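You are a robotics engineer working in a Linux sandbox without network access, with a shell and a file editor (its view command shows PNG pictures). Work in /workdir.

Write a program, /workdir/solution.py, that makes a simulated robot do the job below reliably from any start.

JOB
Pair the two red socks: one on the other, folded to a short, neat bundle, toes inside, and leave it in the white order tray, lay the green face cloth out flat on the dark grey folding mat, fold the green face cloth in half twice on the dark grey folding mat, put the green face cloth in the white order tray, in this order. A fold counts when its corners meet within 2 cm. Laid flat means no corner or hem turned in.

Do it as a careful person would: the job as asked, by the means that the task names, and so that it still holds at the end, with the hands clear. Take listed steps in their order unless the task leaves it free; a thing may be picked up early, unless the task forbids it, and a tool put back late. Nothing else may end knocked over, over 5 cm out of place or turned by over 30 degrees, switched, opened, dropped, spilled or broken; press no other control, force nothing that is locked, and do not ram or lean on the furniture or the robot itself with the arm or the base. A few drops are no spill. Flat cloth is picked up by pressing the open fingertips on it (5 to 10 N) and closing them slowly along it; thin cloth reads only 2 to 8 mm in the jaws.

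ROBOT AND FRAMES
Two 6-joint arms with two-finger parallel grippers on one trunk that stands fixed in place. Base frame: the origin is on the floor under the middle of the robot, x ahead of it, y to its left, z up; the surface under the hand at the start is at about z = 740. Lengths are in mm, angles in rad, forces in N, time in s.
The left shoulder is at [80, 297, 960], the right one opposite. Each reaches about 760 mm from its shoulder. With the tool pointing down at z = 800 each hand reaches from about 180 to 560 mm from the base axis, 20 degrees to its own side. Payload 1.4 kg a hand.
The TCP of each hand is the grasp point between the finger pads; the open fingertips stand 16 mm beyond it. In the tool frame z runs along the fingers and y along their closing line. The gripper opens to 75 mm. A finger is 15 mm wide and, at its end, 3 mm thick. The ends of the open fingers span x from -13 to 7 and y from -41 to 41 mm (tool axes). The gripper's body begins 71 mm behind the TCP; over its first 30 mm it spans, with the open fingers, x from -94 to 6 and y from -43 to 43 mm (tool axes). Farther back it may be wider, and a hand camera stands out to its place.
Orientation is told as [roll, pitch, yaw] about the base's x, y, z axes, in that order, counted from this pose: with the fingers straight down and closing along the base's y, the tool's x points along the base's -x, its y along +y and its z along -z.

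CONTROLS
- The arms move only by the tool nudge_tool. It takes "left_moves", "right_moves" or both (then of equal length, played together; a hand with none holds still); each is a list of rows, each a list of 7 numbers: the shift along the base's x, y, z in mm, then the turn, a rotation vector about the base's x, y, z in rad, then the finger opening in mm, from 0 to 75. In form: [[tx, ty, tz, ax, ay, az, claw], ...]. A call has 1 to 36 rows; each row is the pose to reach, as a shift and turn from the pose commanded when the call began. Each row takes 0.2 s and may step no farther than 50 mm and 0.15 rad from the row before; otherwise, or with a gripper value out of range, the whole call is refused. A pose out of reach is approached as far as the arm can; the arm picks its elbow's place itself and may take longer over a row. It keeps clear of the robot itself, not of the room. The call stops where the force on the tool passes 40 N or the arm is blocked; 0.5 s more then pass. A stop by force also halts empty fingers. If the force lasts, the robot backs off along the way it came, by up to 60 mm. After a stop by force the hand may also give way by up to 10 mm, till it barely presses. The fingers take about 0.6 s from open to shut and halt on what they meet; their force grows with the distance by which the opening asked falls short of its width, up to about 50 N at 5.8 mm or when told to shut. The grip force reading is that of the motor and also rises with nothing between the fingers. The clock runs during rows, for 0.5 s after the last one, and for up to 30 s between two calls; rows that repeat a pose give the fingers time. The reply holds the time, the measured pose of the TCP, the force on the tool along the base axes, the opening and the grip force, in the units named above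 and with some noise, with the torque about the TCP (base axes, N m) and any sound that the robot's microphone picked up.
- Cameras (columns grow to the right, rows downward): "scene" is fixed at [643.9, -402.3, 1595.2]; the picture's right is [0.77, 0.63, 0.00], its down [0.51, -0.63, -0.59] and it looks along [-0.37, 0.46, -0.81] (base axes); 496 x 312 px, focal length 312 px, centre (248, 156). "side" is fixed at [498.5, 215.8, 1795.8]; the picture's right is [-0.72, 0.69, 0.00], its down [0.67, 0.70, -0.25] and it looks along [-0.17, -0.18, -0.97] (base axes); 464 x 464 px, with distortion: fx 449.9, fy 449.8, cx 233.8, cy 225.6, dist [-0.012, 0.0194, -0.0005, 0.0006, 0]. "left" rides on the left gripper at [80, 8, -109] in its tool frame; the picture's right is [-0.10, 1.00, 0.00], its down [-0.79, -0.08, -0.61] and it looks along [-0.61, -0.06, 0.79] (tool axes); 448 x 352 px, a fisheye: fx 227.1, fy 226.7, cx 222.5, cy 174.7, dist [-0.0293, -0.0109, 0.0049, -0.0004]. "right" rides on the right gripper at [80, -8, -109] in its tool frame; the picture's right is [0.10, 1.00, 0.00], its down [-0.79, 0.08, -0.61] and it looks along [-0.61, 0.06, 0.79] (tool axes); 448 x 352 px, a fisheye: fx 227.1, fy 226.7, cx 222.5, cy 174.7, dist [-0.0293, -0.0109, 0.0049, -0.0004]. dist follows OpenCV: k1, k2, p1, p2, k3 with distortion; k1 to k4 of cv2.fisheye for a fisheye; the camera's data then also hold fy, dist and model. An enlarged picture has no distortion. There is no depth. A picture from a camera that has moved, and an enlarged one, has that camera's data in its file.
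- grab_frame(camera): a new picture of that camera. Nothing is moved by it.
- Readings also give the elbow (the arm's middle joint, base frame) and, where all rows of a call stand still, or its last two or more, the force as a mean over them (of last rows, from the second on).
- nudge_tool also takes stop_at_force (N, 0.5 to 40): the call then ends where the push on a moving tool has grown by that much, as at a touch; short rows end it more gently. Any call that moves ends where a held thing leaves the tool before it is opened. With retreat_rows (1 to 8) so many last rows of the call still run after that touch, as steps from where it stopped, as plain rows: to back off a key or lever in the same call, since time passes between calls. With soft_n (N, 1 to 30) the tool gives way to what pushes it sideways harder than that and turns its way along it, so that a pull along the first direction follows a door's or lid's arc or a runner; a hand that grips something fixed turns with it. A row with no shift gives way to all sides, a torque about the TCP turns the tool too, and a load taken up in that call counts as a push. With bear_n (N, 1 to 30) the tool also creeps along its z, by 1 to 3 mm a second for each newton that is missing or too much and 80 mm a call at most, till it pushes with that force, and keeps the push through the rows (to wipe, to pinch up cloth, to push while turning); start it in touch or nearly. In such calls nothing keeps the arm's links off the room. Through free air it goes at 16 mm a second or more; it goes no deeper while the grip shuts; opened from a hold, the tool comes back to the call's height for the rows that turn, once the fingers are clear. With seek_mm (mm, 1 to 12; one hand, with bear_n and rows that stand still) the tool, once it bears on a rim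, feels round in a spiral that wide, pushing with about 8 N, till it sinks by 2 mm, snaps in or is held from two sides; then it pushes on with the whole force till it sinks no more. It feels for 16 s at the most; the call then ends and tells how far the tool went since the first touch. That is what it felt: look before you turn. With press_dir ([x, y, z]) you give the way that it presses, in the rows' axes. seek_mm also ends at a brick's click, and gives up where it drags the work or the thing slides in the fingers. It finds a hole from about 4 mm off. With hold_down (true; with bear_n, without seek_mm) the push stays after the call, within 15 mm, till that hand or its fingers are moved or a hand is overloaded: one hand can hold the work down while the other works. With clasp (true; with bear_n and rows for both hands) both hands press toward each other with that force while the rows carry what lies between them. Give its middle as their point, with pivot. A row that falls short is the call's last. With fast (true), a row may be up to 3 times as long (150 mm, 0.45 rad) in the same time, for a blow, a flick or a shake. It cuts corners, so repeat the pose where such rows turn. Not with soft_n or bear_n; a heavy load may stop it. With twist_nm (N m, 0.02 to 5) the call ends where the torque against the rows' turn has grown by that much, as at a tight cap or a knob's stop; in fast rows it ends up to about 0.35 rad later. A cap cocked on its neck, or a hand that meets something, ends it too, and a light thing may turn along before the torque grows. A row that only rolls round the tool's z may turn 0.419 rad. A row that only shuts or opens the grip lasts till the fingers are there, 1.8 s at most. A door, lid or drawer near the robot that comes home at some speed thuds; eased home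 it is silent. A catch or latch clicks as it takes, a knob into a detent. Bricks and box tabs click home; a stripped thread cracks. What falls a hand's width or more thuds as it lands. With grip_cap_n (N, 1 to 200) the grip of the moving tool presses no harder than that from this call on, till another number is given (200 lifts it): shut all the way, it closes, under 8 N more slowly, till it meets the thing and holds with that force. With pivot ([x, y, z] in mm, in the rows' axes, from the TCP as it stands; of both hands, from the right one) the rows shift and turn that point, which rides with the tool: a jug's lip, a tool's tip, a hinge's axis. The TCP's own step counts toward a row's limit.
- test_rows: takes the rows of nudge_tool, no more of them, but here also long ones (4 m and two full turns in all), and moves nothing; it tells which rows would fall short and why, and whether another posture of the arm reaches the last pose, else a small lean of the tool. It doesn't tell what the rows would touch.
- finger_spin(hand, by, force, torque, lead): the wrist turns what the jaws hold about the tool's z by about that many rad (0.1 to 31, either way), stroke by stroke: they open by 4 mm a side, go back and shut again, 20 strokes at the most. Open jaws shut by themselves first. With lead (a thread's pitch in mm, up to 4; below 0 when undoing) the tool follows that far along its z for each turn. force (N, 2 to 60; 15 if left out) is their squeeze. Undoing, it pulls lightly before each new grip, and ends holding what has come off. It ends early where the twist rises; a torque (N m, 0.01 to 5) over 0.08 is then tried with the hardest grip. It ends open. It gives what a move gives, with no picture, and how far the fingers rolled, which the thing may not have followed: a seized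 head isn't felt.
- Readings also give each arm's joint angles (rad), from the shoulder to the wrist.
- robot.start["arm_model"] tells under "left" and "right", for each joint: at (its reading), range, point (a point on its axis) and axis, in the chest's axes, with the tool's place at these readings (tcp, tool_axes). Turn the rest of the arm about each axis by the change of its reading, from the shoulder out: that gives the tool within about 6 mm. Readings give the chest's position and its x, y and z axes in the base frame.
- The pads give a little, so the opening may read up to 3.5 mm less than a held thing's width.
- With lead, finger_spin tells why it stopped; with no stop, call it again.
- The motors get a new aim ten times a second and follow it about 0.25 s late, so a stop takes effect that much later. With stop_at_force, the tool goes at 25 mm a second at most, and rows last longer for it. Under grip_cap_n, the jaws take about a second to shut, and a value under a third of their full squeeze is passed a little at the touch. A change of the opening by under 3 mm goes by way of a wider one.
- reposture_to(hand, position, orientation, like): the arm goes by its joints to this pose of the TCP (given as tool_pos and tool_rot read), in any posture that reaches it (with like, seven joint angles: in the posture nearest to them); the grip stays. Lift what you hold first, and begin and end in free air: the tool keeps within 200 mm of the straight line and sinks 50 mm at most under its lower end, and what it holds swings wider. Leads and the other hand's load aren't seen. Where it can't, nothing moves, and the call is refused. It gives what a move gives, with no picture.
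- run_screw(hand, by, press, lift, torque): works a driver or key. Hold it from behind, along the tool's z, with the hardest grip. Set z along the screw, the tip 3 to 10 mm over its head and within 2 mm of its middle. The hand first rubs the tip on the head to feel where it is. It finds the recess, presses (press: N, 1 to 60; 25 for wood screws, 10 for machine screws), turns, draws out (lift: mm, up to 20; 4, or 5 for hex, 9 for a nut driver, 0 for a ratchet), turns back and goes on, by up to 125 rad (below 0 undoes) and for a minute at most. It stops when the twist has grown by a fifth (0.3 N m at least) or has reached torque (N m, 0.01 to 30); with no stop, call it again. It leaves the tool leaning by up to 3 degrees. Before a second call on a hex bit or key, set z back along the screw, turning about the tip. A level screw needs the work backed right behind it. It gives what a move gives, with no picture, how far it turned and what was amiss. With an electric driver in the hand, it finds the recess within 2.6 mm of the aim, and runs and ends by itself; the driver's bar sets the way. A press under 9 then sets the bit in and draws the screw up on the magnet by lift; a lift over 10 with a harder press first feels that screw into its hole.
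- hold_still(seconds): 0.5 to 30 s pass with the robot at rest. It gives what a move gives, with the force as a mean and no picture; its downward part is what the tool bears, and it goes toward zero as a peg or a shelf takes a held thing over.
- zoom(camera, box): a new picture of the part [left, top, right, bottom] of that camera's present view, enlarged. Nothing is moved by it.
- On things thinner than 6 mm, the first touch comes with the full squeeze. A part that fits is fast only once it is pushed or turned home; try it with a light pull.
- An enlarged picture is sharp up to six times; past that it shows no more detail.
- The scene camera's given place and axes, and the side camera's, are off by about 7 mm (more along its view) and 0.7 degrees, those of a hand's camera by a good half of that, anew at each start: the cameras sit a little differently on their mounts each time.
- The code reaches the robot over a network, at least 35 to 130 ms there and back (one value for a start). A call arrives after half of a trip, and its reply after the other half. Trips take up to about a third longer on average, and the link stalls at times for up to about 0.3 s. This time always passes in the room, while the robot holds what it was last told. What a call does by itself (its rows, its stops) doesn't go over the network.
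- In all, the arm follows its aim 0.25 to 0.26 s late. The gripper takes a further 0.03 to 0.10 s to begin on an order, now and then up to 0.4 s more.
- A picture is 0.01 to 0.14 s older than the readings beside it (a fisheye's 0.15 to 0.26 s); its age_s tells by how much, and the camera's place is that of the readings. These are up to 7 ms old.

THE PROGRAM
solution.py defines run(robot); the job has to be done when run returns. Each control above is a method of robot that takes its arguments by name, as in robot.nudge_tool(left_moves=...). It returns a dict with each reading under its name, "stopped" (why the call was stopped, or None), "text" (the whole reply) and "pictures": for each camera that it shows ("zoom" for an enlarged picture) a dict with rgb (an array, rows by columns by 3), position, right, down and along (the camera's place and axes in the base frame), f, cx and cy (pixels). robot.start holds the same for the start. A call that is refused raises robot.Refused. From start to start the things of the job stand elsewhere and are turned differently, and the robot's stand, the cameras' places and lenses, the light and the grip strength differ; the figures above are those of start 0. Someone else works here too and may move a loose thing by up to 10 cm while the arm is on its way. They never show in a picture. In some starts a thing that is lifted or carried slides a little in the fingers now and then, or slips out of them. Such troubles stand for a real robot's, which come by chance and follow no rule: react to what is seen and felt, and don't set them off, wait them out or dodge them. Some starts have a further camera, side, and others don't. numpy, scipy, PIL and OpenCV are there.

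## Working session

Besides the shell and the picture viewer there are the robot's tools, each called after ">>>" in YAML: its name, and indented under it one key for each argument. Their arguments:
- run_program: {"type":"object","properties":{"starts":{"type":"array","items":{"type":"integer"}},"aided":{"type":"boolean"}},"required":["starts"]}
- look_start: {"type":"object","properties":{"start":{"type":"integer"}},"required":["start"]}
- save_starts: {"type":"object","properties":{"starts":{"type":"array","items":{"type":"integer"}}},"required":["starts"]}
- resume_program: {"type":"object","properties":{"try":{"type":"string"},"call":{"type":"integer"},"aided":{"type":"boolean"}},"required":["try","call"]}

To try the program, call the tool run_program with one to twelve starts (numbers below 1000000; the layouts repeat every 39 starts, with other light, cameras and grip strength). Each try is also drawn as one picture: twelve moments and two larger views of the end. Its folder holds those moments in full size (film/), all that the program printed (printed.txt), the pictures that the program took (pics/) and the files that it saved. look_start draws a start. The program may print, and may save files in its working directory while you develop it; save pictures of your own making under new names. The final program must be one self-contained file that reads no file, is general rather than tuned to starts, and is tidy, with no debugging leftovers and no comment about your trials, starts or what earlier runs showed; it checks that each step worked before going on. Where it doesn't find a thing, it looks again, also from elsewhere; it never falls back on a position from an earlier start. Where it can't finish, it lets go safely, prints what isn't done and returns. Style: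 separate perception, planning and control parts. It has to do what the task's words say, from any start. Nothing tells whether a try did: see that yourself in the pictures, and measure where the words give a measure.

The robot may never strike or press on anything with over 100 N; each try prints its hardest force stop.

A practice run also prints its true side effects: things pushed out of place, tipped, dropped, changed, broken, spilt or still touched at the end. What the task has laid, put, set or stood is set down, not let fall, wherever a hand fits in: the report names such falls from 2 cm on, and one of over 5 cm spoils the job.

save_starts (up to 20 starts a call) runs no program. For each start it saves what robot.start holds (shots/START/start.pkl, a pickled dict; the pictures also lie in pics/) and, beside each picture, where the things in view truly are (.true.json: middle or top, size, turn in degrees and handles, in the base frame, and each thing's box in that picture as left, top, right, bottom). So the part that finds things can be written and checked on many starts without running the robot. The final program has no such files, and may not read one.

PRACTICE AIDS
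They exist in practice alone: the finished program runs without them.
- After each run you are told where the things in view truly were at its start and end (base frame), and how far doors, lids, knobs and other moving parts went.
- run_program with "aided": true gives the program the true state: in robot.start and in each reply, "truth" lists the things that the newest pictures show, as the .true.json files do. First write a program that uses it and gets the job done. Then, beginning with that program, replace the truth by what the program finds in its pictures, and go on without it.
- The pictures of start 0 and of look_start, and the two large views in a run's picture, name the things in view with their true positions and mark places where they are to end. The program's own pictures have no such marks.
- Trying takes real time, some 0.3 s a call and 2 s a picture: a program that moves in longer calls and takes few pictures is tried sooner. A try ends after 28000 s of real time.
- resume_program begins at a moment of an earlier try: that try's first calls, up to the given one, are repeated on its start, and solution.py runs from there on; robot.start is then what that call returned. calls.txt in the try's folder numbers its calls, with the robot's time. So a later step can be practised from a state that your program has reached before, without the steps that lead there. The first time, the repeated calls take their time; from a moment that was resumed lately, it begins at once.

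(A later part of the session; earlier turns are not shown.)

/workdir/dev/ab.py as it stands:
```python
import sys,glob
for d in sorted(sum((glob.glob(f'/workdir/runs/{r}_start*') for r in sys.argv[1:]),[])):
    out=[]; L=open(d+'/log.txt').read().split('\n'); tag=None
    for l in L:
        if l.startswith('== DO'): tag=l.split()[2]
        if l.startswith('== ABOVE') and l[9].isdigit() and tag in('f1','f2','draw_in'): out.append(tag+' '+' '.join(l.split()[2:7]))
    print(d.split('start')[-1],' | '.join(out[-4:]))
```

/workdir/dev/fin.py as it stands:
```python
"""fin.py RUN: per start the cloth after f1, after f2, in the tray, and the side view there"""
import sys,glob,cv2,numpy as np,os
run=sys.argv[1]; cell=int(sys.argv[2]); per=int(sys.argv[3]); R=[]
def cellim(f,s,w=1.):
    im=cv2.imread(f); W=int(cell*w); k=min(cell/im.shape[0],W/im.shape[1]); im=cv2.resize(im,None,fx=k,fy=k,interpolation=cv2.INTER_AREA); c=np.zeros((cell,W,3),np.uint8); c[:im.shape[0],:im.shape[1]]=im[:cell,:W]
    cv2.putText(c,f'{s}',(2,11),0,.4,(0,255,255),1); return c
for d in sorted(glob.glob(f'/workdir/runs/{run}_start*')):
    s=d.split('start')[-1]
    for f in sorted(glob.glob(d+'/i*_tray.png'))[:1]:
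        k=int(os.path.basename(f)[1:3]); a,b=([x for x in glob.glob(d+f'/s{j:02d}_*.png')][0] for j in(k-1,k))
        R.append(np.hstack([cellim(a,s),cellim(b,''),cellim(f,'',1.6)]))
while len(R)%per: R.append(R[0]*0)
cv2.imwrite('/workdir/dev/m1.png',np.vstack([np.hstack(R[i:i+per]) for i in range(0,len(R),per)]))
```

>>> run_program:
  starts: [1096,1098,1121,1120,1124,1095,1107,1116,1101,1112,1129,1130]

```text
start 1096: the program ran to its end; ended at 419 s after 260 calls; force stops 0; side effects: none; picture: runs/053_start1096/film.png
truly, at the start (base frame, mm): white order tray top [654.0, 323.0, 745.0], turned 85.0 degrees; red sock middle [337.0, 80.0, 746.0]; red sock middle [487.0, 60.0, 746.0]; green face cloth middle [345.0, -206.0, 758.0]; dark grey folding mat top [400.0, 80.0, 742.0], turned 90.0 degrees; brown folding box lid flap middle [380.0, -407.0, 741.0], turned to 0.0 degrees (shut 90.0, open 0.0); brown folding box left lid wing middle [278.0, -497.0, 741.0], turned to 0.0 degrees (shut 90.0, open 0.0); brown folding box lid middle [380.0, -500.0, 741.0], turned to 0.0 degrees (shut 90.0, open 0.0)
truly, at the end (base frame, mm): white order tray top [654.0, 323.0, 745.0], turned 85.0 degrees; red sock middle [695.0, 321.0, 759.0]; red sock middle [697.0, 321.0, 760.0]; green face cloth middle [584.0, 329.0, 759.0]; dark grey folding mat top [400.0, 80.0, 742.0], turned 90.0 degrees; brown folding box left lid wing middle [278.0, -497.0, 741.0], turned to 0.0 degrees (shut 90.0, open 0.0); brown folding box left back ear middle [267.0, -599.0, 741.0], turned to 0.0 degrees (shut 90.0, open 0.0); brown folding box lid middle [380.0, -500.0, 741.0], turned to 0.0 degrees (shut 90.0, open 0.0); brown folding box lid flap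 middle [380.0, -407.0, 741.0], turned to 0.0 degrees (shut 90.0, open 0.0); brown folding box back wall middle [380.0, -598.0, 741.0], turned to -0.0 degrees (shut 90.0, open 0.0); brown folding box left side middle [267.0, -702.0, 741.0], turned to -0.0 degrees (shut 90.0, open 0.0); brown folding box right lid wing middle [482.0, -497.0, 741.0], turned to 0.0 degrees (shut 90.0, open 0.0); brown folding box middle [380.0, -702.0, 741.0], turned 0.0 degrees; brown folding box right back ear middle [493.0, -599.0, 741.0], turned to 0.0 degrees (shut 90.0, open 0.0); brown folding box left front ear middle [267.0, -804.0, 741.0], turned to -0.0 degrees (shut 90.0, open 0.0); brown folding box right side middle [493.0, -702.0, 741.0], turned to -0.0 degrees (shut 90.0, open 0.0)
truly, parts that move: brown folding box lid flap turns from 90 (shut) to 0 (open) degrees: 0 at the start, 0 to 0 on the way, 0 at the end; brown folding box left lid wing turns from 90 (shut) to 0 (open) degrees: 0 at the start, 0 to 0 on the way, 0 at the end; brown folding box lid turns from 90 (shut) to 0 (open) degrees: 0 at the start, 0 to 0 on the way, 0 at the end; brown folding box left back ear turns from 90 (shut) to 0 (open) degrees: 0 at the start, 0 to 0 on the way, 0 at the end; brown folding box back wall turns from 90 (shut) to 0 (open) degrees: -0 at the start, -0 to -0 on the way, -0 at the end; brown folding box left side turns from 90 (shut) to 0 (open) degrees: -0 at the start, -0 to -0 on the way, -0 at the end; brown folding box right lid wing turns from 90 (shut) to 0 (open) degrees: 0 at the start, 0 to 0 on the way, 0 at the end; brown folding box right back ear turns from 90 (shut) to 0 (open) degrees: 0 at the start, 0 to 0 on the way, 0 at the end
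419s stack toe cuff stow drag lay_out lay_out f1 f2 draw_in OK

start 1098: the program ran to its end; ended at 482 s after 301 calls; force stops 0; side effects: none; picture: runs/053_start1098/film.png
truly, at the start (base frame, mm): white order tray top [450.0, 365.0, 744.0], turned 90.0 degrees; red sock middle [387.0, 80.0, 746.0]; red sock middle [576.0, 54.0, 746.0]; green face cloth middle [474.0, -202.0, 758.0]; dark grey folding mat top [450.0, 80.0, 742.0], turned 90.0 degrees; white order tray middle [450.0, 365.0, 760.0], turned -90.0 degrees; brown folding box lid flap middle [430.0, -407.0, 741.0], turned to 0.0 degrees (shut 90.0, open 0.0); brown folding box left lid wing middle [328.0, -497.0, 741.0], turned to 0.0 degrees (shut 90.0, open 0.0)
truly, at the end (base frame, mm): white order tray top [450.0, 365.0, 744.0], turned 90.0 degrees; red sock middle [531.0, 373.0, 754.0]; red sock middle [533.0, 367.0, 761.0]; green face cloth middle [388.0, 360.0, 757.0]; dark grey folding mat top [450.0, 80.0, 742.0], turned 90.0 degrees; brown folding box left lid wing middle [328.0, -497.0, 741.0], turned to 0.0 degrees (shut 90.0, open 0.0); brown folding box left back ear middle [317.0, -599.0, 741.0], turned to 0.0 degrees (shut 90.0, open 0.0); brown folding box lid middle [430.0, -500.0, 741.0], turned to 0.0 degrees (shut 90.0, open 0.0); brown folding box lid flap middle [430.0, -407.0, 741.0], turned to 0.0 degrees (shut 90.0, open 0.0); brown folding box back wall middle [430.0, -598.0, 741.0], turned to -0.0 degrees (shut 90.0, open 0.0); white order tray middle [450.0, 365.0, 760.0], turned -90.0 degrees; brown folding box left side middle [317.0, -702.0, 741.0], turned to -0.0 degrees (shut 90.0, open 0.0); brown folding box middle [430.0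, -702.0, 741.0], turned 0.0 degrees; brown folding box right lid wing middle [532.0, -497.0, 741.0], turned to 0.0 degrees (shut 90.0, open 0.0); brown folding box right back ear middle [543.0, -599.0, 741.0], turned to 0.0 degrees (shut 90.0, open 0.0); brown folding box left front ear middle [317.0, -804.0, 741.0], turned to -0.0 degrees (shut 90.0, open 0.0)
truly, parts that move: brown folding box lid flap turns from 90 (shut) to 0 (open) degrees: 0 at the start, 0 to 0 on the way, 0 at the end; brown folding box left lid wing turns from 90 (shut) to 0 (open) degrees: 0 at the start, 0 to 0 on the way, 0 at the end; brown folding box left back ear turns from 90 (shut) to 0 (open) degrees: 0 at the start, 0 to 0 on the way, 0 at the end; brown folding box lid turns from 90 (shut) to 0 (open) degrees: 0 at the start, 0 to 0 on the way, 0 at the end; brown folding box back wall turns from 90 (shut) to 0 (open) degrees: -0 at the start, -0 to -0 on the way, -0 at the end; brown folding box left side turns from 90 (shut) to 0 (open) degrees: -0 at the start, -0 to -0 on the way, -0 at the end; brown folding box right lid wing turns from 90 (shut) to 0 (open) degrees: 0 at the start, 0 to 0 on the way, 0 at the end; brown folding box right back ear turns from 90 (shut) to 0 (open) degrees: 0 at the start, 0 to 0 on the way, 0 at the end
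481s stack toe cuff stow drag !not where  drag !stopped in row 3 (left h drag !stopped in row 8 (left h drag lay_out lay_out f1 f2 draw_in OK

start 1121: the program ran to its end; ended at 628 s after 396 calls; force stops 0; side effects: none; picture: runs/053_start1121/film.png
truly, at the start (base frame, mm): white order tray top [500.0, 215.0, 744.0], turned 90.0 degrees; red sock middle [437.0, -70.0, 746.0]; red sock middle [587.0, -90.0, 746.0]; green face cloth middle [489.0, -350.0, 759.0]; dark grey folding mat top [500.0, -70.0, 742.0], turned 90.0 degrees; white order tray middle [500.0, 215.0, 760.0], turned -90.0 degrees; brown folding box lid flap middle [480.0, -557.0, 741.0], turned to 0.0 degrees (shut 90.0, open 0.0)
truly, at the end (base frame, mm): white order tray top [500.0, 215.0, 744.0], turned 90.0 degrees; red sock middle [596.0, 246.0, 758.0]; red sock middle [591.0, 244.0, 757.0]; green face cloth middle [429.0, 213.0, 756.0]; dark grey folding mat top [500.0, -70.0, 742.0], turned 90.0 degrees; brown folding box left lid wing middle [378.0, -647.0, 741.0], turned to 0.0 degrees (shut 90.0, open 0.0); brown folding box lid flap middle [480.0, -557.0, 741.0], turned to 0.0 degrees (shut 90.0, open 0.0); brown folding box lid middle [480.0, -650.0, 741.0], turned to 0.0 degrees (shut 90.0, open 0.0); brown folding box left back ear middle [367.0, -749.0, 741.0], turned to 0.0 degrees (shut 90.0, open 0.0); blue t-shirt middle [554.0, 620.0, 742.0]; brown folding box back wall middle [480.0, -748.0, 741.0], turned to -0.0 degrees (shut 90.0, open 0.0); brown folding box right lid wing middle [582.0, -647.0, 741.0], turned to 0.0 degrees (shut 90.0, open 0.0); brown folding box left side middle [367.0, -852.0, 741.0], turned to -0.0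 degrees (shut 90.0, open 0.0); white order tray middle [500.0, 215.0, 760.0], turned -90.0 degrees
truly, parts that move: brown folding box lid flap turns from 90 (shut) to 0 (open) degrees: 0 at the start, 0 to 0 on the way, 0 at the end; brown folding box left lid wing turns from 90 (shut) to 0 (open) degrees: 0 at the start, 0 to 0 on the way, 0 at the end; brown folding box lid turns from 90 (shut) to 0 (open) degrees: 0 at the start, 0 to 0 on the way, 0 at the end; brown folding box left back ear turns from 90 (shut) to 0 (open) degrees: 0 at the start, 0 to 0 on the way, 0 at the end; brown folding box back wall turns from 90 (shut) to 0 (open) degrees: -0 at the start, -0 to -0 on the way, -0 at the end; brown folding box right lid wing turns from 90 (shut) to 0 (open) degrees: 0 at the start, 0 to 0 on the way, 0 at the end; brown folding box left side turns from 90 (shut) to 0 (open) degrees: -0 at the start, -0 to -0 on the way, -0 at the end
628s stack toe cuff stow drag lay_out lay_out lay_out lay_out lay_out lay_out lay_out f1 f2 draw_in OK

start 1120: the program ran to its end; ended at 819 s after 515 calls; force stops 0; side effects: none; picture: runs/053_start1120/film.png
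truly, at the start (base frame, mm): white order tray top [500.0, 315.0, 744.0], turned 90.0 degrees; red sock middle [437.0, 30.0, 746.0]; red sock middle [587.0, 10.0, 746.0]; green face cloth middle [506.0, -238.0, 759.0]; dark grey folding mat top [500.0, 30.0, 742.0], turned 90.0 degrees; white order tray middle [500.0, 315.0, 760.0], turned -90.0 degrees; brown folding box lid flap middle [480.0, -457.0, 741.0], turned to 0.0 degrees (shut 90.0, open 0.0)
truly, at the end (base frame, mm): white order tray top [500.0, 315.0, 744.0], turned 90.0 degrees; red sock middle [602.0, 338.0, 760.0]; red sock middle [600.0, 338.0, 758.0]; green face cloth middle [435.0, 308.0, 758.0]; dark grey folding mat top [500.0, 30.0, 742.0], turned 90.0 degrees; brown folding box left lid wing middle [378.0, -547.0, 741.0], turned to 0.0 degrees (shut 90.0, open 0.0); brown folding box left back ear middle [367.0, -649.0, 741.0], turned to 0.0 degrees (shut 90.0, open 0.0); brown folding box lid flap middle [480.0, -457.0, 741.0], turned to 0.0 degrees (shut 90.0, open 0.0); brown folding box lid middle [480.0, -550.0, 741.0], turned to 0.0 degrees (shut 90.0, open 0.0); brown folding box back wall middle [480.0, -648.0, 741.0], turned to -0.0 degrees (shut 90.0, open 0.0); brown folding box left side middle [367.0, -752.0, 741.0], turned to -0.0 degrees (shut 90.0, open 0.0); white order tray middle [500.0, 315.0, 760.0], turned -90.0 degrees; brown folding box right lid wing middle [582.0, -547.0, 741.0], turned to 0.0 degrees (shut 90.0, open 0.0); brown folding box middle [480.0, -752.0, 741.0], turned 0.0 degrees; blue t-shirt middle [554.0, 720.0, 742.0]; brown folding box right back ear middle [593.0, -649.0, 741.0], turned to 0.0 degrees (shut 90.0, open 0.0)
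truly, parts that move: brown folding box lid flap turns from 90 (shut) to 0 (open) degrees: 0 at the start, 0 to 0 on the way, 0 at the end; brown folding box left lid wing turns from 90 (shut) to 0 (open) degrees: 0 at the start, 0 to 0 on the way, 0 at the end; brown folding box left back ear turns from 90 (shut) to 0 (open) degrees: 0 at the start, 0 to 0 on the way, 0 at the end; brown folding box lid turns from 90 (shut) to 0 (open) degrees: 0 at the start, 0 to 0 on the way, 0 at the end; brown folding box back wall turns from 90 (shut) to 0 (open) degrees: -0 at the start, -0 to -0 on the way, -0 at the end; brown folding box left side turns from 90 (shut) to 0 (open) degrees: -0 at the start, -0 to -0 on the way, -0 at the end; brown folding box right lid wing turns from 90 (shut) to 0 (open) degrees: 0 at the start, 0 to 0 on the way, 0 at the end; brown folding box right back ear turns from 90 (shut) to 0 (open) degrees: 0 at the start, 0 to 0 on the way, 0 at the end
818s stack toe cuff stow drag !stopped in row 8 (left h drag lay_out lay_out f1 f2 spread spread spread spread spread spread lay_out lay_out f1 f2 !not in the f2 draw_in OK

start 1124: the program ran to its end; ended at 429 s after 276 calls; force stops 0; side effects: none; picture: runs/053_start1124/film.png
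truly, at the start (base frame, mm): white order tray top [405.0, 348.0, 745.0], turned 92.0 degrees; red sock middle [287.0, 80.0, 746.0]; red sock middle [437.0, 60.0, 746.0]; green face cloth middle [308.0, -210.0, 758.0]; dark grey folding mat top [350.0, 80.0, 742.0], turned 90.0 degrees; white order tray middle [405.0, 348.0, 761.0], turned -88.0 degrees; brown folding box lid flap middle [330.0, -407.0, 741.0], turned to 0.0 degrees (shut 90.0, open 0.0); brown folding box lid middle [330.0, -500.0, 741.0], turned to 0.0 degrees (shut 90.0, open 0.0)
truly, at the end (base frame, mm): white order tray top [405.0, 348.0, 745.0], turned 92.0 degrees; red sock middle [484.0, 359.0, 758.0]; red sock middle [487.0, 360.0, 759.0]; green face cloth middle [344.0, 344.0, 758.0]; dark grey folding mat top [350.0, 80.0, 742.0], turned 90.0 degrees; brown folding box left lid wing middle [228.0, -497.0, 741.0], turned to 0.0 degrees (shut 90.0, open 0.0); brown folding box lid middle [330.0, -500.0, 741.0], turned to 0.0 degrees (shut 90.0, open 0.0); brown folding box left back ear middle [217.0, -599.0, 741.0], turned to 0.0 degrees (shut 90.0, open 0.0); brown folding box lid flap middle [330.0, -407.0, 741.0], turned to 0.0 degrees (shut 90.0, open 0.0); brown folding box back wall middle [330.0, -598.0, 741.0], turned to -0.0 degrees (shut 90.0, open 0.0); brown folding box right lid wing middle [432.0, -497.0, 741.0], turned to 0.0 degrees (shut 90.0, open 0.0); brown folding box right back ear middle [443.0, -599.0, 741.0], turned to 0.0 degrees (shut 90.0, open 0.0); white order tray middle [405.0, 348.0, 761.0], turned -88.0 degrees; brown folding box left side middle [217.0, -702.0, 741.0], turned to -0.0 degrees (shut 90.0, open 0.0); brown folding box middle [330.0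, -702.0, 741.0], turned 0.0 degrees; brown folding box right side middle [443.0, -702.0, 741.0], turned to -0.0 degrees (shut 90.0, open 0.0)
truly, parts that move: brown folding box lid flap turns from 90 (shut) to 0 (open) degrees: 0 at the start, 0 to 0 on the way, 0 at the end; brown folding box lid turns from 90 (shut) to 0 (open) degrees: 0 at the start, 0 to 0 on the way, 0 at the end; brown folding box left lid wing turns from 90 (shut) to 0 (open) degrees: 0 at the start, 0 to 0 on the way, 0 at the end; brown folding box left back ear turns from 90 (shut) to 0 (open) degrees: 0 at the start, 0 to 0 on the way, 0 at the end; brown folding box back wall turns from 90 (shut) to 0 (open) degrees: -0 at the start, -0 to -0 on the way, -0 at the end; brown folding box right lid wing turns from 90 (shut) to 0 (open) degrees: 0 at the start, 0 to 0 on the way, 0 at the end; brown folding box left side turns from 90 (shut) to 0 (open) degrees: -0 at the start, -0 to -0 on the way, -0 at the end; brown folding box right back ear turns from 90 (shut) to 0 (open) degrees: 0 at the start, 0 to 0 on the way, 0 at the end
429s stack !not in the stack toe cuff stow drag lay_out lay_out f1 f2 draw_in OK

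start 1095: the program ran to its end; ended at 632 s after 349 calls; force stops 1, the hardest at 48 N; side effects: none; picture: runs/053_start1095/film.png
truly, at the start (base frame, mm): white order tray top [431.0, 366.0, 744.0], turned -89.0 degrees; red sock middle [287.0, 80.0, 746.0]; red sock middle [437.0, 60.0, 746.0]; green face cloth middle [378.0, -203.0, 760.0]; dark grey folding mat top [350.0, 80.0, 742.0], turned 90.0 degrees; white order tray middle [431.0, 366.0, 760.0], turned 91.0 degrees; brown folding box lid flap middle [330.0, -407.0, 741.0], turned to 0.0 degrees (shut 90.0, open 0.0)
truly, at the end (base frame, mm): white order tray top [431.0, 366.0, 744.0], turned -89.0 degrees; red sock middle [398.0, 23.0, 749.0]; red sock middle [194.0, 44.0, 748.0]; green face cloth middle [378.0, -203.0, 760.0]; dark grey folding mat top [350.0, 80.0, 742.0], turned 90.0 degrees; brown folding box left lid wing middle [228.0, -497.0, 741.0], turned to 0.0 degrees (shut 90.0, open 0.0); brown folding box lid middle [330.0, -500.0, 741.0], turned to 0.0 degrees (shut 90.0, open 0.0); brown folding box left back ear middle [217.0, -599.0, 741.0], turned to 0.0 degrees (shut 90.0, open 0.0); brown folding box lid flap middle [330.0, -407.0, 741.0], turned to 0.0 degrees (shut 90.0, open 0.0); brown folding box back wall middle [330.0, -598.0, 741.0], turned to -0.0 degrees (shut 90.0, open 0.0); brown folding box right lid wing middle [432.0, -497.0, 741.0], turned to 0.0 degrees (shut 90.0, open 0.0); white order tray middle [431.0, 366.0, 760.0], turned 91.0 degrees; brown folding box right back ear middle [443.0, -599.0, 741.0], turned to 0.0 degrees (shut 90.0, open 0.0); brown folding box left side middle [217.0, -702.0, 741.0], turned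 to -0.0 degrees (shut 90.0, open 0.0); brown folding box middle [330.0, -702.0, 741.0], turned 0.0 degrees; brown folding box right side middle [443.0, -702.0, 741.0], turned to -0.0 degrees (shut 90.0, open 0.0)
truly, parts that move: brown folding box lid flap turns from 90 (shut) to 0 (open) degrees: 0 at the start, 0 to 0 on the way, 0 at the end; brown folding box left lid wing turns from 90 (shut) to 0 (open) degrees: 0 at the start, 0 to 0 on the way, 0 at the end; brown folding box lid turns from 90 (shut) to 0 (open) degrees: 0 at the start, 0 to 0 on the way, 0 at the end; brown folding box left back ear turns from 90 (shut) to 0 (open) degrees: 0 at the start, 0 to 0 on the way, 0 at the end; brown folding box back wall turns from 90 (shut) to 0 (open) degrees: -0 at the start, -0 to -0 on the way, -0 at the end; brown folding box right lid wing turns from 90 (shut) to 0 (open) degrees: 0 at the start, 0 to 0 on the way, 0 at the end; brown folding box right back ear turns from 90 (shut) to 0 (open) degrees: 0 at the start, 0 to 0 on the way, 0 at the end; brown folding box left side turns from 90 (shut) to 0 (open) degrees: -0 at the start, -0 to -0 on the way, -0 at the end
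632s stack !stopped in row 5 (right  stack toe !not in the spread spread spread spread spread !stopped in row 9 (left h spread spread spread !left hand out of reach,  spread !left hand out of reach,  spread !left hand out of reach,  spread !left hand out of reach,  spread !left hand out of reach,  spread !left hand out of reach,  spread !left hand out of reach,  spread !left hand out of reach,  spread !left hand out of reach,  spread !left hand out of reach,  spread !left hand out of reach,  spread !left hand out of reach,  spread !left hand out of reach,  spread !left hand out of reach,  FAIL(a step did not work in 24 moves) ['pair the socks, fold them and leave them in the tray', 'lay the face cloth out flat', 'fold the face cloth in half twice', 'put the face cloth in the tray']

start 1107: the program ran to its end; ended at 849 s after 503 calls; force stops 0; side effects: none; picture: runs/053_start1107/film.png
truly, at the start (base frame, mm): white order tray top [491.0, 373.0, 744.0], turned -82.0 degrees; red sock middle [337.0, 80.0, 746.0]; red sock middle [487.0, 60.0, 746.0]; green face cloth middle [453.0, -206.0, 760.0]; dark grey folding mat top [400.0, 80.0, 742.0], turned 90.0 degrees; white order tray middle [491.0, 373.0, 760.0], turned 98.0 degrees; brown folding box lid flap middle [380.0, -407.0, 741.0], turned to 0.0 degrees (shut 90.0, open 0.0)
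truly, at the end (base frame, mm): white order tray top [491.0, 374.0, 744.0], turned -82.0 degrees; red sock middle [595.0, 398.0, 759.0]; red sock middle [598.0, 391.0, 759.0]; green face cloth middle [420.0, 361.0, 757.0]; dark grey folding mat top [400.0, 80.0, 742.0], turned 90.0 degrees; brown folding box left lid wing middle [278.0, -497.0, 741.0], turned to 0.0 degrees (shut 90.0, open 0.0); brown folding box left back ear middle [267.0, -599.0, 741.0], turned to 0.0 degrees (shut 90.0, open 0.0); brown folding box lid middle [380.0, -500.0, 741.0], turned to 0.0 degrees (shut 90.0, open 0.0); brown folding box lid flap middle [380.0, -407.0, 741.0], turned to 0.0 degrees (shut 90.0, open 0.0); brown folding box back wall middle [380.0, -598.0, 741.0], turned to -0.0 degrees (shut 90.0, open 0.0); brown folding box left side middle [267.0, -702.0, 741.0], turned to -0.0 degrees (shut 90.0, open 0.0); brown folding box right lid wing middle [482.0, -497.0, 741.0], turned to 0.0 degrees (shut 90.0, open 0.0); brown folding box middle [380.0, -702.0, 741.0], turned 0.0 degrees; white order tray middle [491.0, 374.0, 760.0], turned 98.0 degrees; brown folding box right back ear middle [493.0, -599.0, 741.0], turned to 0.0 degrees (shut 90.0, open 0.0); brown folding box left front ear middle [267.0, -804.0, 741.0], turned to -0.0 degrees (shut 90.0, open 0.0)
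truly, parts that move: brown folding box lid flap turns from 90 (shut) to 0 (open) degrees: 0 at the start, 0 to 0 on the way, 0 at the end; brown folding box left lid wing turns from 90 (shut) to 0 (open) degrees: 0 at the start, 0 to 0 on the way, 0 at the end; brown folding box left back ear turns from 90 (shut) to 0 (open) degrees: 0 at the start, 0 to 0 on the way, 0 at the end; brown folding box lid turns from 90 (shut) to 0 (open) degrees: 0 at the start, 0 to 0 on the way, 0 at the end; brown folding box back wall turns from 90 (shut) to 0 (open) degrees: -0 at the start, -0 to -0 on the way, -0 at the end; brown folding box left side turns from 90 (shut) to 0 (open) degrees: -0 at the start, -0 to -0 on the way, -0 at the end; brown folding box right lid wing turns from 90 (shut) to 0 (open) degrees: 0 at the start, 0 to 0 on the way, 0 at the end; brown folding box right back ear turns from 90 (shut) to 0 (open) degrees: 0 at the start, 0 to 0 on the way, 0 at the end
849s stack toe cuff stow spread spread toe cuff spread spread spread spread spread stack toe cuff stow drag lay_out !not in the lay_out f1 f2 draw_in FAIL(time) ['put the face cloth in the tray']

start 1116: the program ran to its end; ended at 675 s after 418 calls; force stops 1, the hardest at 40 N; side effects: none; picture: runs/053_start1116/film.png
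truly, at the start (base frame, mm): white order tray top [414.0, 241.0, 745.0], turned 86.0 degrees; red sock middle [337.0, -20.0, 746.0]; red sock middle [487.0, -40.0, 746.0]; green face cloth middle [440.0, -298.0, 758.0]; dark grey folding mat top [400.0, -20.0, 742.0], turned 90.0 degrees; white order tray middle [414.0, 241.0, 761.0], turned -94.0 degrees; brown folding box lid flap middle [380.0, -507.0, 741.0], turned to 0.0 degrees (shut 90.0, open 0.0)
truly, at the end (base frame, mm): white order tray top [414.0, 241.0, 745.0], turned 86.0 degrees; red sock middle [476.0, 221.0, 759.0]; red sock middle [483.0, 232.0, 759.0]; green face cloth middle [339.0, 248.0, 758.0]; dark grey folding mat top [400.0, -20.0, 742.0], turned 90.0 degrees; brown folding box left lid wing middle [278.0, -597.0, 741.0], turned to 0.0 degrees (shut 90.0, open 0.0); brown folding box lid flap middle [380.0, -507.0, 741.0], turned to 0.0 degrees (shut 90.0, open 0.0); brown folding box lid middle [380.0, -600.0, 741.0], turned to 0.0 degrees (shut 90.0, open 0.0); brown folding box left back ear middle [267.0, -699.0, 741.0], turned to 0.0 degrees (shut 90.0, open 0.0); brown folding box back wall middle [380.0, -698.0, 741.0], turned to -0.0 degrees (shut 90.0, open 0.0); brown folding box right lid wing middle [482.0, -597.0, 741.0], turned to 0.0 degrees (shut 90.0, open 0.0); blue t-shirt middle [454.0, 670.0, 742.0]; white order tray middle [414.0, 241.0, 761.0], turned -94.0 degrees; brown folding box left side middle [267.0, -802.0, 741.0], turned to -0.0 degrees (shut 90.0, open 0.0); brown folding box right back ear middle [493.0, -699.0, 741.0], turned to 0.0 degrees (shut 90.0, open 0.0); brown folding box middle [380.0, -802.0, 741.0], turned 0.0 degrees
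truly, parts that move: brown folding box lid flap turns from 90 (shut) to 0 (open) degrees: 0 at the start, 0 to 0 on the way, 0 at the end; brown folding box left lid wing turns from 90 (shut) to 0 (open) degrees: 0 at the start, 0 to 0 on the way, 0 at the end; brown folding box lid turns from 90 (shut) to 0 (open) degrees: 0 at the start, 0 to 0 on the way, 0 at the end; brown folding box left back ear turns from 90 (shut) to 0 (open) degrees: 0 at the start, 0 to 0 on the way, 0 at the end; brown folding box back wall turns from 90 (shut) to 0 (open) degrees: -0 at the start, -0 to -0 on the way, -0 at the end; brown folding box right lid wing turns from 90 (shut) to 0 (open) degrees: 0 at the start, 0 to 0 on the way, 0 at the end; brown folding box left side turns from 90 (shut) to 0 (open) degrees: -0 at the start, -0 to -0 on the way, -0 at the end; brown folding box right back ear turns from 90 (shut) to 0 (open) degrees: 0 at the start, 0 to 0 on the way, 0 at the end
674s stack toe cuff stow drag lay_out f1 f2 !not in the spread spread lay_out lay_out lay_out f1 !stopped in row 2 (right  f1 f2 draw_in OK

start 1101: the program ran to its end; ended at 441 s after 261 calls; force stops 0; side effects: none; picture: runs/053_start1101/film.png
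truly, at the start (base frame, mm): white order tray top [500.0, 365.0, 744.0], turned 90.0 degrees; red sock middle [437.0, 80.0, 746.0]; red sock middle [587.0, 60.0, 746.0]; green face cloth middle [456.0, -206.0, 759.0]; dark grey folding mat top [500.0, 80.0, 742.0], turned 90.0 degrees; white order tray middle [500.0, 365.0, 760.0], turned -90.0 degrees
truly, at the end (base frame, mm): white order tray top [500.0, 365.0, 744.0], turned 90.0 degrees; red sock middle [591.0, 369.0, 757.0]; red sock middle [591.0, 367.0, 757.0]; green face cloth middle [431.0, 362.0, 757.0]; dark grey folding mat top [500.0, 80.0, 742.0], turned 90.0 degrees; brown folding box left lid wing middle [378.0, -497.0, 741.0], turned to 0.0 degrees (shut 90.0, open 0.0); brown folding box left back ear middle [367.0, -599.0, 741.0], turned to 0.0 degrees (shut 90.0, open 0.0); brown folding box lid middle [480.0, -500.0, 741.0], turned to 0.0 degrees (shut 90.0, open 0.0); brown folding box left side middle [367.0, -702.0, 741.0], turned to -0.0 degrees (shut 90.0, open 0.0); brown folding box lid flap middle [480.0, -407.0, 741.0], turned to 0.0 degrees (shut 90.0, open 0.0); brown folding box back wall middle [480.0, -598.0, 741.0], turned to -0.0 degrees (shut 90.0, open 0.0); white order tray middle [500.0, 365.0, 760.0], turned -90.0 degrees; brown folding box middle [480.0, -702.0, 741.0], turned 0.0 degrees; brown folding box right lid wing middle [582.0, -497.0, 741.0], turned to 0.0 degrees (shut 90.0, open 0.0); brown folding box left front ear middle [367.0, -804.0, 741.0], turned to -0.0 degrees (shut 90.0, open 0.0); brown folding box right back ear middle [593.0, -599.0, 741.0], turned to 0.0 degrees (shut 90.0, open 0.0)
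truly, parts that move: brown folding box left lid wing turns from 90 (shut) to 0 (open) degrees: 0 at the start, 0 to 0 on the way, 0 at the end; brown folding box left back ear turns from 90 (shut) to 0 (open) degrees: 0 at the start, 0 to 0 on the way, 0 at the end; brown folding box lid turns from 90 (shut) to 0 (open) degrees: 0 at the start, 0 to 0 on the way, 0 at the end; brown folding box left side turns from 90 (shut) to 0 (open) degrees: -0 at the start, -0 to -0 on the way, -0 at the end; brown folding box back wall turns from 90 (shut) to 0 (open) degrees: -0 at the start, -0 to -0 on the way, -0 at the end; brown folding box lid flap turns from 90 (shut) to 0 (open) degrees: 0 at the start, 0 to 0 on the way, 0 at the end; brown folding box left front ear turns from 90 (shut) to 0 (open) degrees: -0 at the start, -0 to -0 on the way, -0 at the end; brown folding box right lid wing turns from 90 (shut) to 0 (open) degrees: 0 at the start, 0 to 0 on the way, 0 at the end
440s stack toe cuff stow drag lay_out lay_out f1 f2 draw_in OK

start 1112: the program ran to its end; ended at 417 s after 267 calls; force stops 0; side effects: none; picture: runs/053_start1112/film.png
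truly, at the start (base frame, mm): white order tray top [402.0, 217.0, 744.0], turned 88.0 degrees; red sock middle [287.0, -70.0, 746.0]; red sock middle [437.0, -90.0, 746.0]; green face cloth middle [319.0, -345.0, 757.0]; dark grey folding mat top [350.0, -70.0, 742.0], turned 90.0 degrees; white order tray middle [402.0, 217.0, 760.0], turned -92.0 degrees; brown folding box lid flap middle [330.0, -557.0, 741.0], turned to 0.0 degrees (shut 90.0, open 0.0)
truly, at the end (base frame, mm): white order tray top [402.0, 217.0, 744.0], turned 88.0 degrees; red sock middle [469.0, 207.0, 761.0]; red sock middle [476.0, 213.0, 761.0]; green face cloth middle [336.0, 217.0, 757.0]; dark grey folding mat top [350.0, -70.0, 742.0], turned 90.0 degrees; brown folding box lid flap middle [330.0, -557.0, 741.0], turned to 0.0 degrees (shut 90.0, open 0.0); brown folding box left lid wing middle [228.0, -647.0, 741.0], turned to 0.0 degrees (shut 90.0, open 0.0); brown folding box lid middle [330.0, -650.0, 741.0], turned to 0.0 degrees (shut 90.0, open 0.0); blue t-shirt middle [404.0, 620.0, 742.0]; brown folding box right lid wing middle [432.0, -647.0, 741.0], turned to 0.0 degrees (shut 90.0, open 0.0); brown folding box left back ear middle [217.0, -749.0, 741.0], turned to 0.0 degrees (shut 90.0, open 0.0); brown folding box back wall middle [330.0, -748.0, 741.0], turned to -0.0 degrees (shut 90.0, open 0.0); white order tray middle [402.0, 217.0, 760.0], turned -92.0 degrees; brown folding box right back ear middle [443.0, -749.0, 741.0], turned to 0.0 degrees (shut 90.0, open 0.0); brown folding box left side middle [217.0, -852.0, 741.0], turned to -0.0 degrees (shut 90.0, open 0.0); brown folding box middle [330.0, -852.0, 741.0], turned 0.0 degrees
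truly, parts that move: brown folding box lid flap turns from 90 (shut) to 0 (open) degrees: 0 at the start, 0 to 0 on the way, 0 at the end; brown folding box left lid wing turns from 90 (shut) to 0 (open) degrees: 0 at the start, 0 to 0 on the way, 0 at the end; brown folding box lid turns from 90 (shut) to 0 (open) degrees: 0 at the start, 0 to 0 on the way, 0 at the end; brown folding box right lid wing turns from 90 (shut) to 0 (open) degrees: 0 at the start, 0 to 0 on the way, 0 at the end; brown folding box left back ear turns from 90 (shut) to 0 (open) degrees: 0 at the start, 0 to 0 on the way, 0 at the end; brown folding box back wall turns from 90 (shut) to 0 (open) degrees: -0 at the start, -0 to -0 on the way, -0 at the end; brown folding box right back ear turns from 90 (shut) to 0 (open) degrees: 0 at the start, 0 to 0 on the way, 0 at the end; brown folding box left side turns from 90 (shut) to 0 (open) degrees: -0 at the start, -0 to -0 on the way, -0 at the end
417s stack toe cuff stow drag lay_out lay_out f1 f2 draw_in OK

start 1129: the program ran to its end; ended at 377 s after 232 calls; force stops 0; side effects: none; picture: runs/053_start1129/film.png
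truly, at the start (base frame, mm): white order tray top [500.0, 265.0, 744.0], turned 90.0 degrees; red sock middle [437.0, -20.0, 746.0]; red sock middle [587.0, -40.0, 746.0]; green face cloth middle [458.0, -305.0, 760.0]; dark grey folding mat top [500.0, -20.0, 742.0], turned 90.0 degrees; brown folding box lid flap middle [480.0, -507.0, 741.0], turned to 0.0 degrees (shut 90.0, open 0.0); white order tray middle [500.0, 265.0, 760.0], turned -90.0 degrees; brown folding box left lid wing middle [378.0, -597.0, 741.0], turned to 0.0 degrees (shut 90.0, open 0.0)
truly, at the end (base frame, mm): white order tray top [500.0, 265.0, 744.0], turned 90.0 degrees; red sock middle [599.0, 283.0, 758.0]; red sock middle [595.0, 286.0, 757.0]; green face cloth middle [432.0, 260.0, 756.0]; dark grey folding mat top [500.0, -20.0, 742.0], turned 90.0 degrees; brown folding box left lid wing middle [378.0, -597.0, 741.0], turned to 0.0 degrees (shut 90.0, open 0.0); brown folding box lid flap middle [480.0, -507.0, 741.0], turned to 0.0 degrees (shut 90.0, open 0.0); brown folding box left back ear middle [367.0, -699.0, 741.0], turned to 0.0 degrees (shut 90.0, open 0.0); brown folding box lid middle [480.0, -600.0, 741.0], turned to 0.0 degrees (shut 90.0, open 0.0); brown folding box back wall middle [480.0, -698.0, 741.0], turned to -0.0 degrees (shut 90.0, open 0.0); brown folding box left side middle [367.0, -802.0, 741.0], turned to -0.0 degrees (shut 90.0, open 0.0); brown folding box right lid wing middle [582.0, -597.0, 741.0], turned to 0.0 degrees (shut 90.0, open 0.0); white order tray middle [500.0, 265.0, 760.0], turned -90.0 degrees; blue t-shirt middle [554.0, 670.0, 742.0]; brown folding box middle [480.0, -802.0, 741.0], turned 0.0 degrees; brown folding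 box right back ear middle [593.0, -699.0, 741.0], turned to 0.0 degrees (shut 90.0, open 0.0)
truly, parts that move: brown folding box lid flap turns from 90 (shut) to 0 (open) degrees: 0 at the start, 0 to 0 on the way, 0 at the end; brown folding box left lid wing turns from 90 (shut) to 0 (open) degrees: 0 at the start, 0 to 0 on the way, 0 at the end; brown folding box left back ear turns from 90 (shut) to 0 (open) degrees: 0 at the start, 0 to 0 on the way, 0 at the end; brown folding box lid turns from 90 (shut) to 0 (open) degrees: 0 at the start, 0 to 0 on the way, 0 at the end; brown folding box back wall turns from 90 (shut) to 0 (open) degrees: -0 at the start, -0 to -0 on the way, -0 at the end; brown folding box left side turns from 90 (shut) to 0 (open) degrees: -0 at the start, -0 to -0 on the way, -0 at the end; brown folding box right lid wing turns from 90 (shut) to 0 (open) degrees: 0 at the start, 0 to 0 on the way, 0 at the end; brown folding box right back ear turns from 90 (shut) to 0 (open) degrees: 0 at the start, 0 to 0 on the way, 0 at the end
377s stack toe cuff stow drag lay_out f1 f2 draw_in OK

start 1130: the program ran to its end; ended at 384 s after 233 calls; force stops 0; side effects: none; picture: runs/053_start1130/film.png
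truly, at the start (base frame, mm): white order tray top [350.0, 415.0, 744.0], turned 90.0 degrees; red sock middle [287.0, 130.0, 746.0]; red sock middle [437.0, 110.0, 746.0]; green face cloth middle [341.0, -156.0, 759.0]; dark grey folding mat top [350.0, 130.0, 742.0], turned 90.0 degrees; white order tray middle [350.0, 415.0, 760.0], turned -90.0 degrees; brown folding box lid flap middle [330.0, -357.0, 741.0], turned to 0.0 degrees (shut 90.0, open 0.0)
truly, at the end (base frame, mm): white order tray top [350.0, 415.0, 744.0], turned 90.0 degrees; red sock middle [433.0, 423.0, 758.0]; red sock middle [435.0, 423.0, 758.0]; green face cloth middle [296.0, 414.0, 756.0]; dark grey folding mat top [350.0, 130.0, 742.0], turned 90.0 degrees; brown folding box left lid wing middle [228.0, -447.0, 741.0], turned to 0.0 degrees (shut 90.0, open 0.0); brown folding box left back ear middle [217.0, -549.0, 741.0], turned to 0.0 degrees (shut 90.0, open 0.0); brown folding box back wall middle [330.0, -548.0, 741.0], turned to -0.0 degrees (shut 90.0, open 0.0); brown folding box lid middle [330.0, -450.0, 741.0], turned to 0.0 degrees (shut 90.0, open 0.0); white order tray middle [350.0, 415.0, 760.0], turned -90.0 degrees; brown folding box lid flap middle [330.0, -357.0, 741.0], turned to 0.0 degrees (shut 90.0, open 0.0); brown folding box left side middle [217.0, -652.0, 741.0], turned to -0.0 degrees (shut 90.0, open 0.0); brown folding box middle [330.0, -652.0, 741.0], turned 0.0 degrees; brown folding box right lid wing middle [432.0, -447.0, 741.0], turned to 0.0 degrees (shut 90.0, open 0.0); brown folding box right back ear middle [443.0, -549.0, 741.0], turned to 0.0 degrees (shut 90.0, open 0.0); brown folding box right side middle [443.0, -652.0,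 741.0], turned to -0.0 degrees (shut 90.0, open 0.0)
truly, parts that move: brown folding box lid flap turns from 90 (shut) to 0 (open) degrees: 0 at the start, 0 to 0 on the way, 0 at the end; brown folding box left lid wing turns from 90 (shut) to 0 (open) degrees: 0 at the start, 0 to 0 on the way, 0 at the end; brown folding box left back ear turns from 90 (shut) to 0 (open) degrees: 0 at the start, 0 to 0 on the way, 0 at the end; brown folding box lid turns from 90 (shut) to 0 (open) degrees: 0 at the start, 0 to 0 on the way, 0 at the end; brown folding box back wall turns from 90 (shut) to 0 (open) degrees: -0 at the start, -0 to -0 on the way, -0 at the end; brown folding box left side turns from 90 (shut) to 0 (open) degrees: -0 at the start, -0 to -0 on the way, -0 at the end; brown folding box right lid wing turns from 90 (shut) to 0 (open) degrees: 0 at the start, 0 to 0 on the way, 0 at the end; brown folding box right back ear turns from 90 (shut) to 0 (open) degrees: 0 at the start, 0 to 0 on the way, 0 at the end
383s stack toe cuff stow drag lay_out f1 f2 draw_in OK
```

```bash
cd /workdir && python dev/fin.py 053 215 2 && python dev/ab.py 053
```

```text
1095 
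1096 f1 137 293 147 280 t12 | f2 153 140 138 157 t8 | draw_in 150 142 139 151 t5
1098 f1 138 289 139 278 t4 | f2 145 138 143 152 t12 | draw_in 150 142 142 148 t13
1101 f1 138 287 142 285 t8 | f2 137 141 141 151 t7 | draw_in 152 140 138 149 t11
1107 f1 137 294 148 290 t14 | f2 155 143 141 158 t10
1112 f1 140 293 145 282 t4 | f2 149 142 144 153 t9 | draw_in 162 146 141 150 t12
1116 f1 280 278 275 278 t3 | f1 140 287 142 284 t3 | f2 141 149 146 154 t6 | draw_in 147 143 145 153 t8
1120 f1 142 294 142 285 t5 | f2 141 290 139 277 t6 | f2 136 144 150 159 t4 | draw_in 144 135 149 153 t6
1121 f1 136 290 147 292 t9 | f2 140 145 139 156 t7 | draw_in 152 145 137 150 t16
1124 f1 143 294 140 288 t8 | f2 142 144 144 154 t12 | draw_in 152 144 143 153 t12
1129 f1 139 294 139 278 t2 | f2 142 142 144 154 t9 | draw_in 147 143 140 148 t11
1130 f1 140 292 143 290 t3 | f2 147 144 147 156 t7 | draw_in 150 145 144 150 t13
```

View /workdir/dev/m1.png

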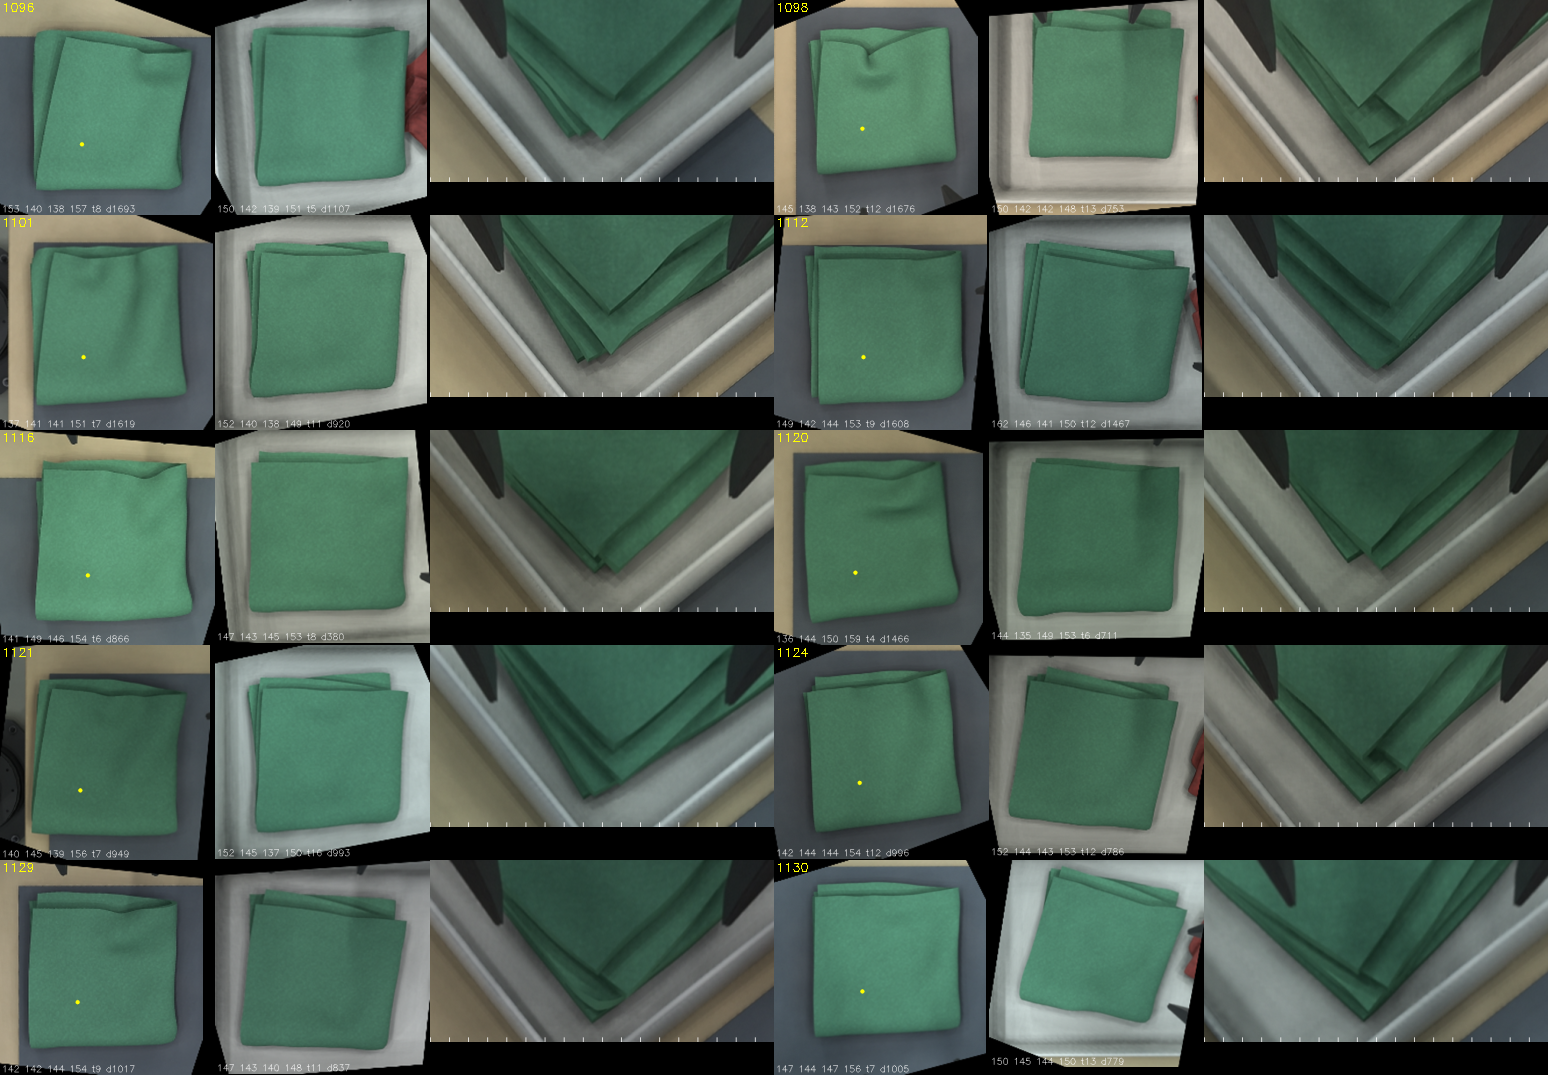

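```bash
cd /workdir && for n in 1096 1101 1121 1098 1112 1129 1130 1124; do echo "--- $n"; awk '/== DO f2/{buf=""} {buf=buf"\n"$0} /== DO draw_in/{print buf; exit}' runs/053_start$n/log.txt | grep "DO f2\|drift\|close_in\|grip_cap_n\| [LR]1[0-9] .*g=[1-9]\.[0-9]/" | sed 's/nudge//; s/\[[0-9]*|[0-9]*\]//; s/.grip_cap_n.: //' | cut -c1-130; done
```

```text
--- 1096
== DO f2 0.7 r[341.  178.8]y20l36>[352.1 -52.8]y-15 edges r[340.1 200.8]>[350.9 -82.7]
drift [4. 3.] 0.012
close_in r [-7.  -0.2 26. ] > [0.8 0.7 3.1]
#216   {200} R7 [351.1 189.9 748. ] Fz=9.2 g=5.7/9
#217   {45} R2 [353.9 189.1 750.5] Fz=1.2 g=3.8/47
#219    R15 [363.5 -56.  774.9] Fz=3.2 g=3.8/46
close_in r [ 3.   0.  12.9] > [-0.8 -0.8  0.8]
--- 1101
== DO f2 0.8 l[376.1 183.1]y10l8>[377.1 -57. ]y-10 edges l[375.8 205.1]>[380.5 -77.9]
drift [ 1. -4.] 0.011
close_in l [ 0.5  4.3 25.4] > [ 1.  -1.1  1.3]
#217   {200} L7 [375.3 174.  744. ] Fz=9.5 g=3.8/51
#218   {45} L2 [376.4 172.  745.2] Fz=3.1 g=3.8/51
#220    L15 [377.3 -60.2 773.6] Fz=1.2 g=3.7/51
close_in l [ 1.8 -3.9 11.6] > [ 0.6 -1.5  5.1]
--- 1121
== DO f2 0.1 r[348.3  44.6]y0l8>[ 363.4 -195.3]y5 edges r[347.3  66.6]>[ 360.4 -221.2]
drift [ 3. -1.] 0.008
close_in r [-2.6  3.4 29.6] > [0.3 0.6 3.8]
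#353   {200} R7 [350.7  49.4 747.3] Fz=11.6 g=4.0/60
#354   {45} R2 [351.9  48.5 749.7] Fz=6.1 g=4.3/60
#356    R15 [ 364.2 -199.1  773.2] Fz=2.1 g=3.9/60
close_in r [ 0.4 -3.4 11.2] > [ 0.7 -1.4  0.9]
--- 1098
== DO f2 0.7 l[346.5 197.3]y0l4>[343.7 -41.4]y-5 edges l[346.7 219.3]>[343.4 -61.4]
drift [ 2. -5.] 0.007
close_in l [-2.6  6.8 17.8] > [-3.7  0.5 -0.6]
#257   {200} L7 [343.7 190.  743.4] Fz=9.8 g=8.5/22
#258   {45} L2 [344.6 186.8 745.8] Fz=4.7 g=4.1/51
#260    L15 [337.9 -42.9 768.8] Fz=1.6 g=4.0/50
close_in l [-2.  -1.2  6.8] > [-1.6  0.   4.9]
--- 1112
== DO f2 0.1 r[331.9  34. ]y0l8>[ 332.6 -203.8]y0 edges r[332.1  56. ]>[ 329.4 -228.8]
drift [ 1. -1.] 0.017
close_in r [-0.7  2.9 31. ] > [-0.3  2.1  2.9]
#224   {200} R7 [333.1  44.4 746.3] Fz=11.2 g=6.7/18
#225   {45} R2 [334.9  37.7 750.7] Fz=6.7 g=3.7/54
#227    R14 [ 337.  -208.3  772.5] Fz=2.3 g=3.5/54
close_in r [ 2.9 -3.  10.5] > [-0.7 -1.2  0.6]
--- 1129
== DO f2 0.3 r[388.6  93.3]y5l24>[ 387.6 -140.1]y-5 edges r[388.9 115.3]>[ 384.3 -168.1]
drift [0. 1.] 0.042
close_in r [-6.6 -0.8 23.8] > [-0.2  0.6  2.9]
#187   {200} R7 [393.5 102.2 745.9] Fz=8.1 g=4.6/17
#188   {45} R2 [396.  100.4 747.9] Fz=2.3 g=3.9/53
#190    R14 [ 397.  -142.5  773.4] Fz=2.6 g=3.5/53
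close_in r [ 3.2 -1.1 11.4] > [ 0.1 -0.9  0.8]
--- 1130
== DO f2 0.4 l[329.9 248.1]y0l4>[330.1   8.7]y0 edges l[329.8 270.1]>[331.2 -18.3]
drift [ 1. -4.] 0.005
close_in l [ 2.2  3.2 24.7] > [-1.2  1.   1.6]
#190   {200} L7 [328.8 242.3 744.9] Fz=12.0 g=6.9/14
#191   {45} L2 [329.5 240.3 746.3] Fz=6.8 g=4.3/51
#193    L15 [330.    3.5 774.1] Fz=1.6 g=3.8/51
close_in l [ 1.3 -4.3 12.1] > [-0.2 -1.9  6. ]
--- 1124
== DO f2 2.6 l[334.5 197.5]y-30l-24>[337.8 -42.8]y25 edges l[334.2 219.5]>[337.  -68.8]
drift [-2. -5.] 0.008
close_in l [ 3.4  2.1 26.6] > [ 1.  -0.5  3. ]
#233   {200} L7 [325.2 192.9 748.7] Fz=7.3 g=4.2/57
#234   {45} L2 [323.5 192.2 749.8] Fz=4.5 g=4.2/57
#236    L15 [331.8 -45.4 776.1] Fz=0.3 g=3.8/57
close_in l [-0.9  0.5 14.1] > [-1.5  1.7  1.9]
```

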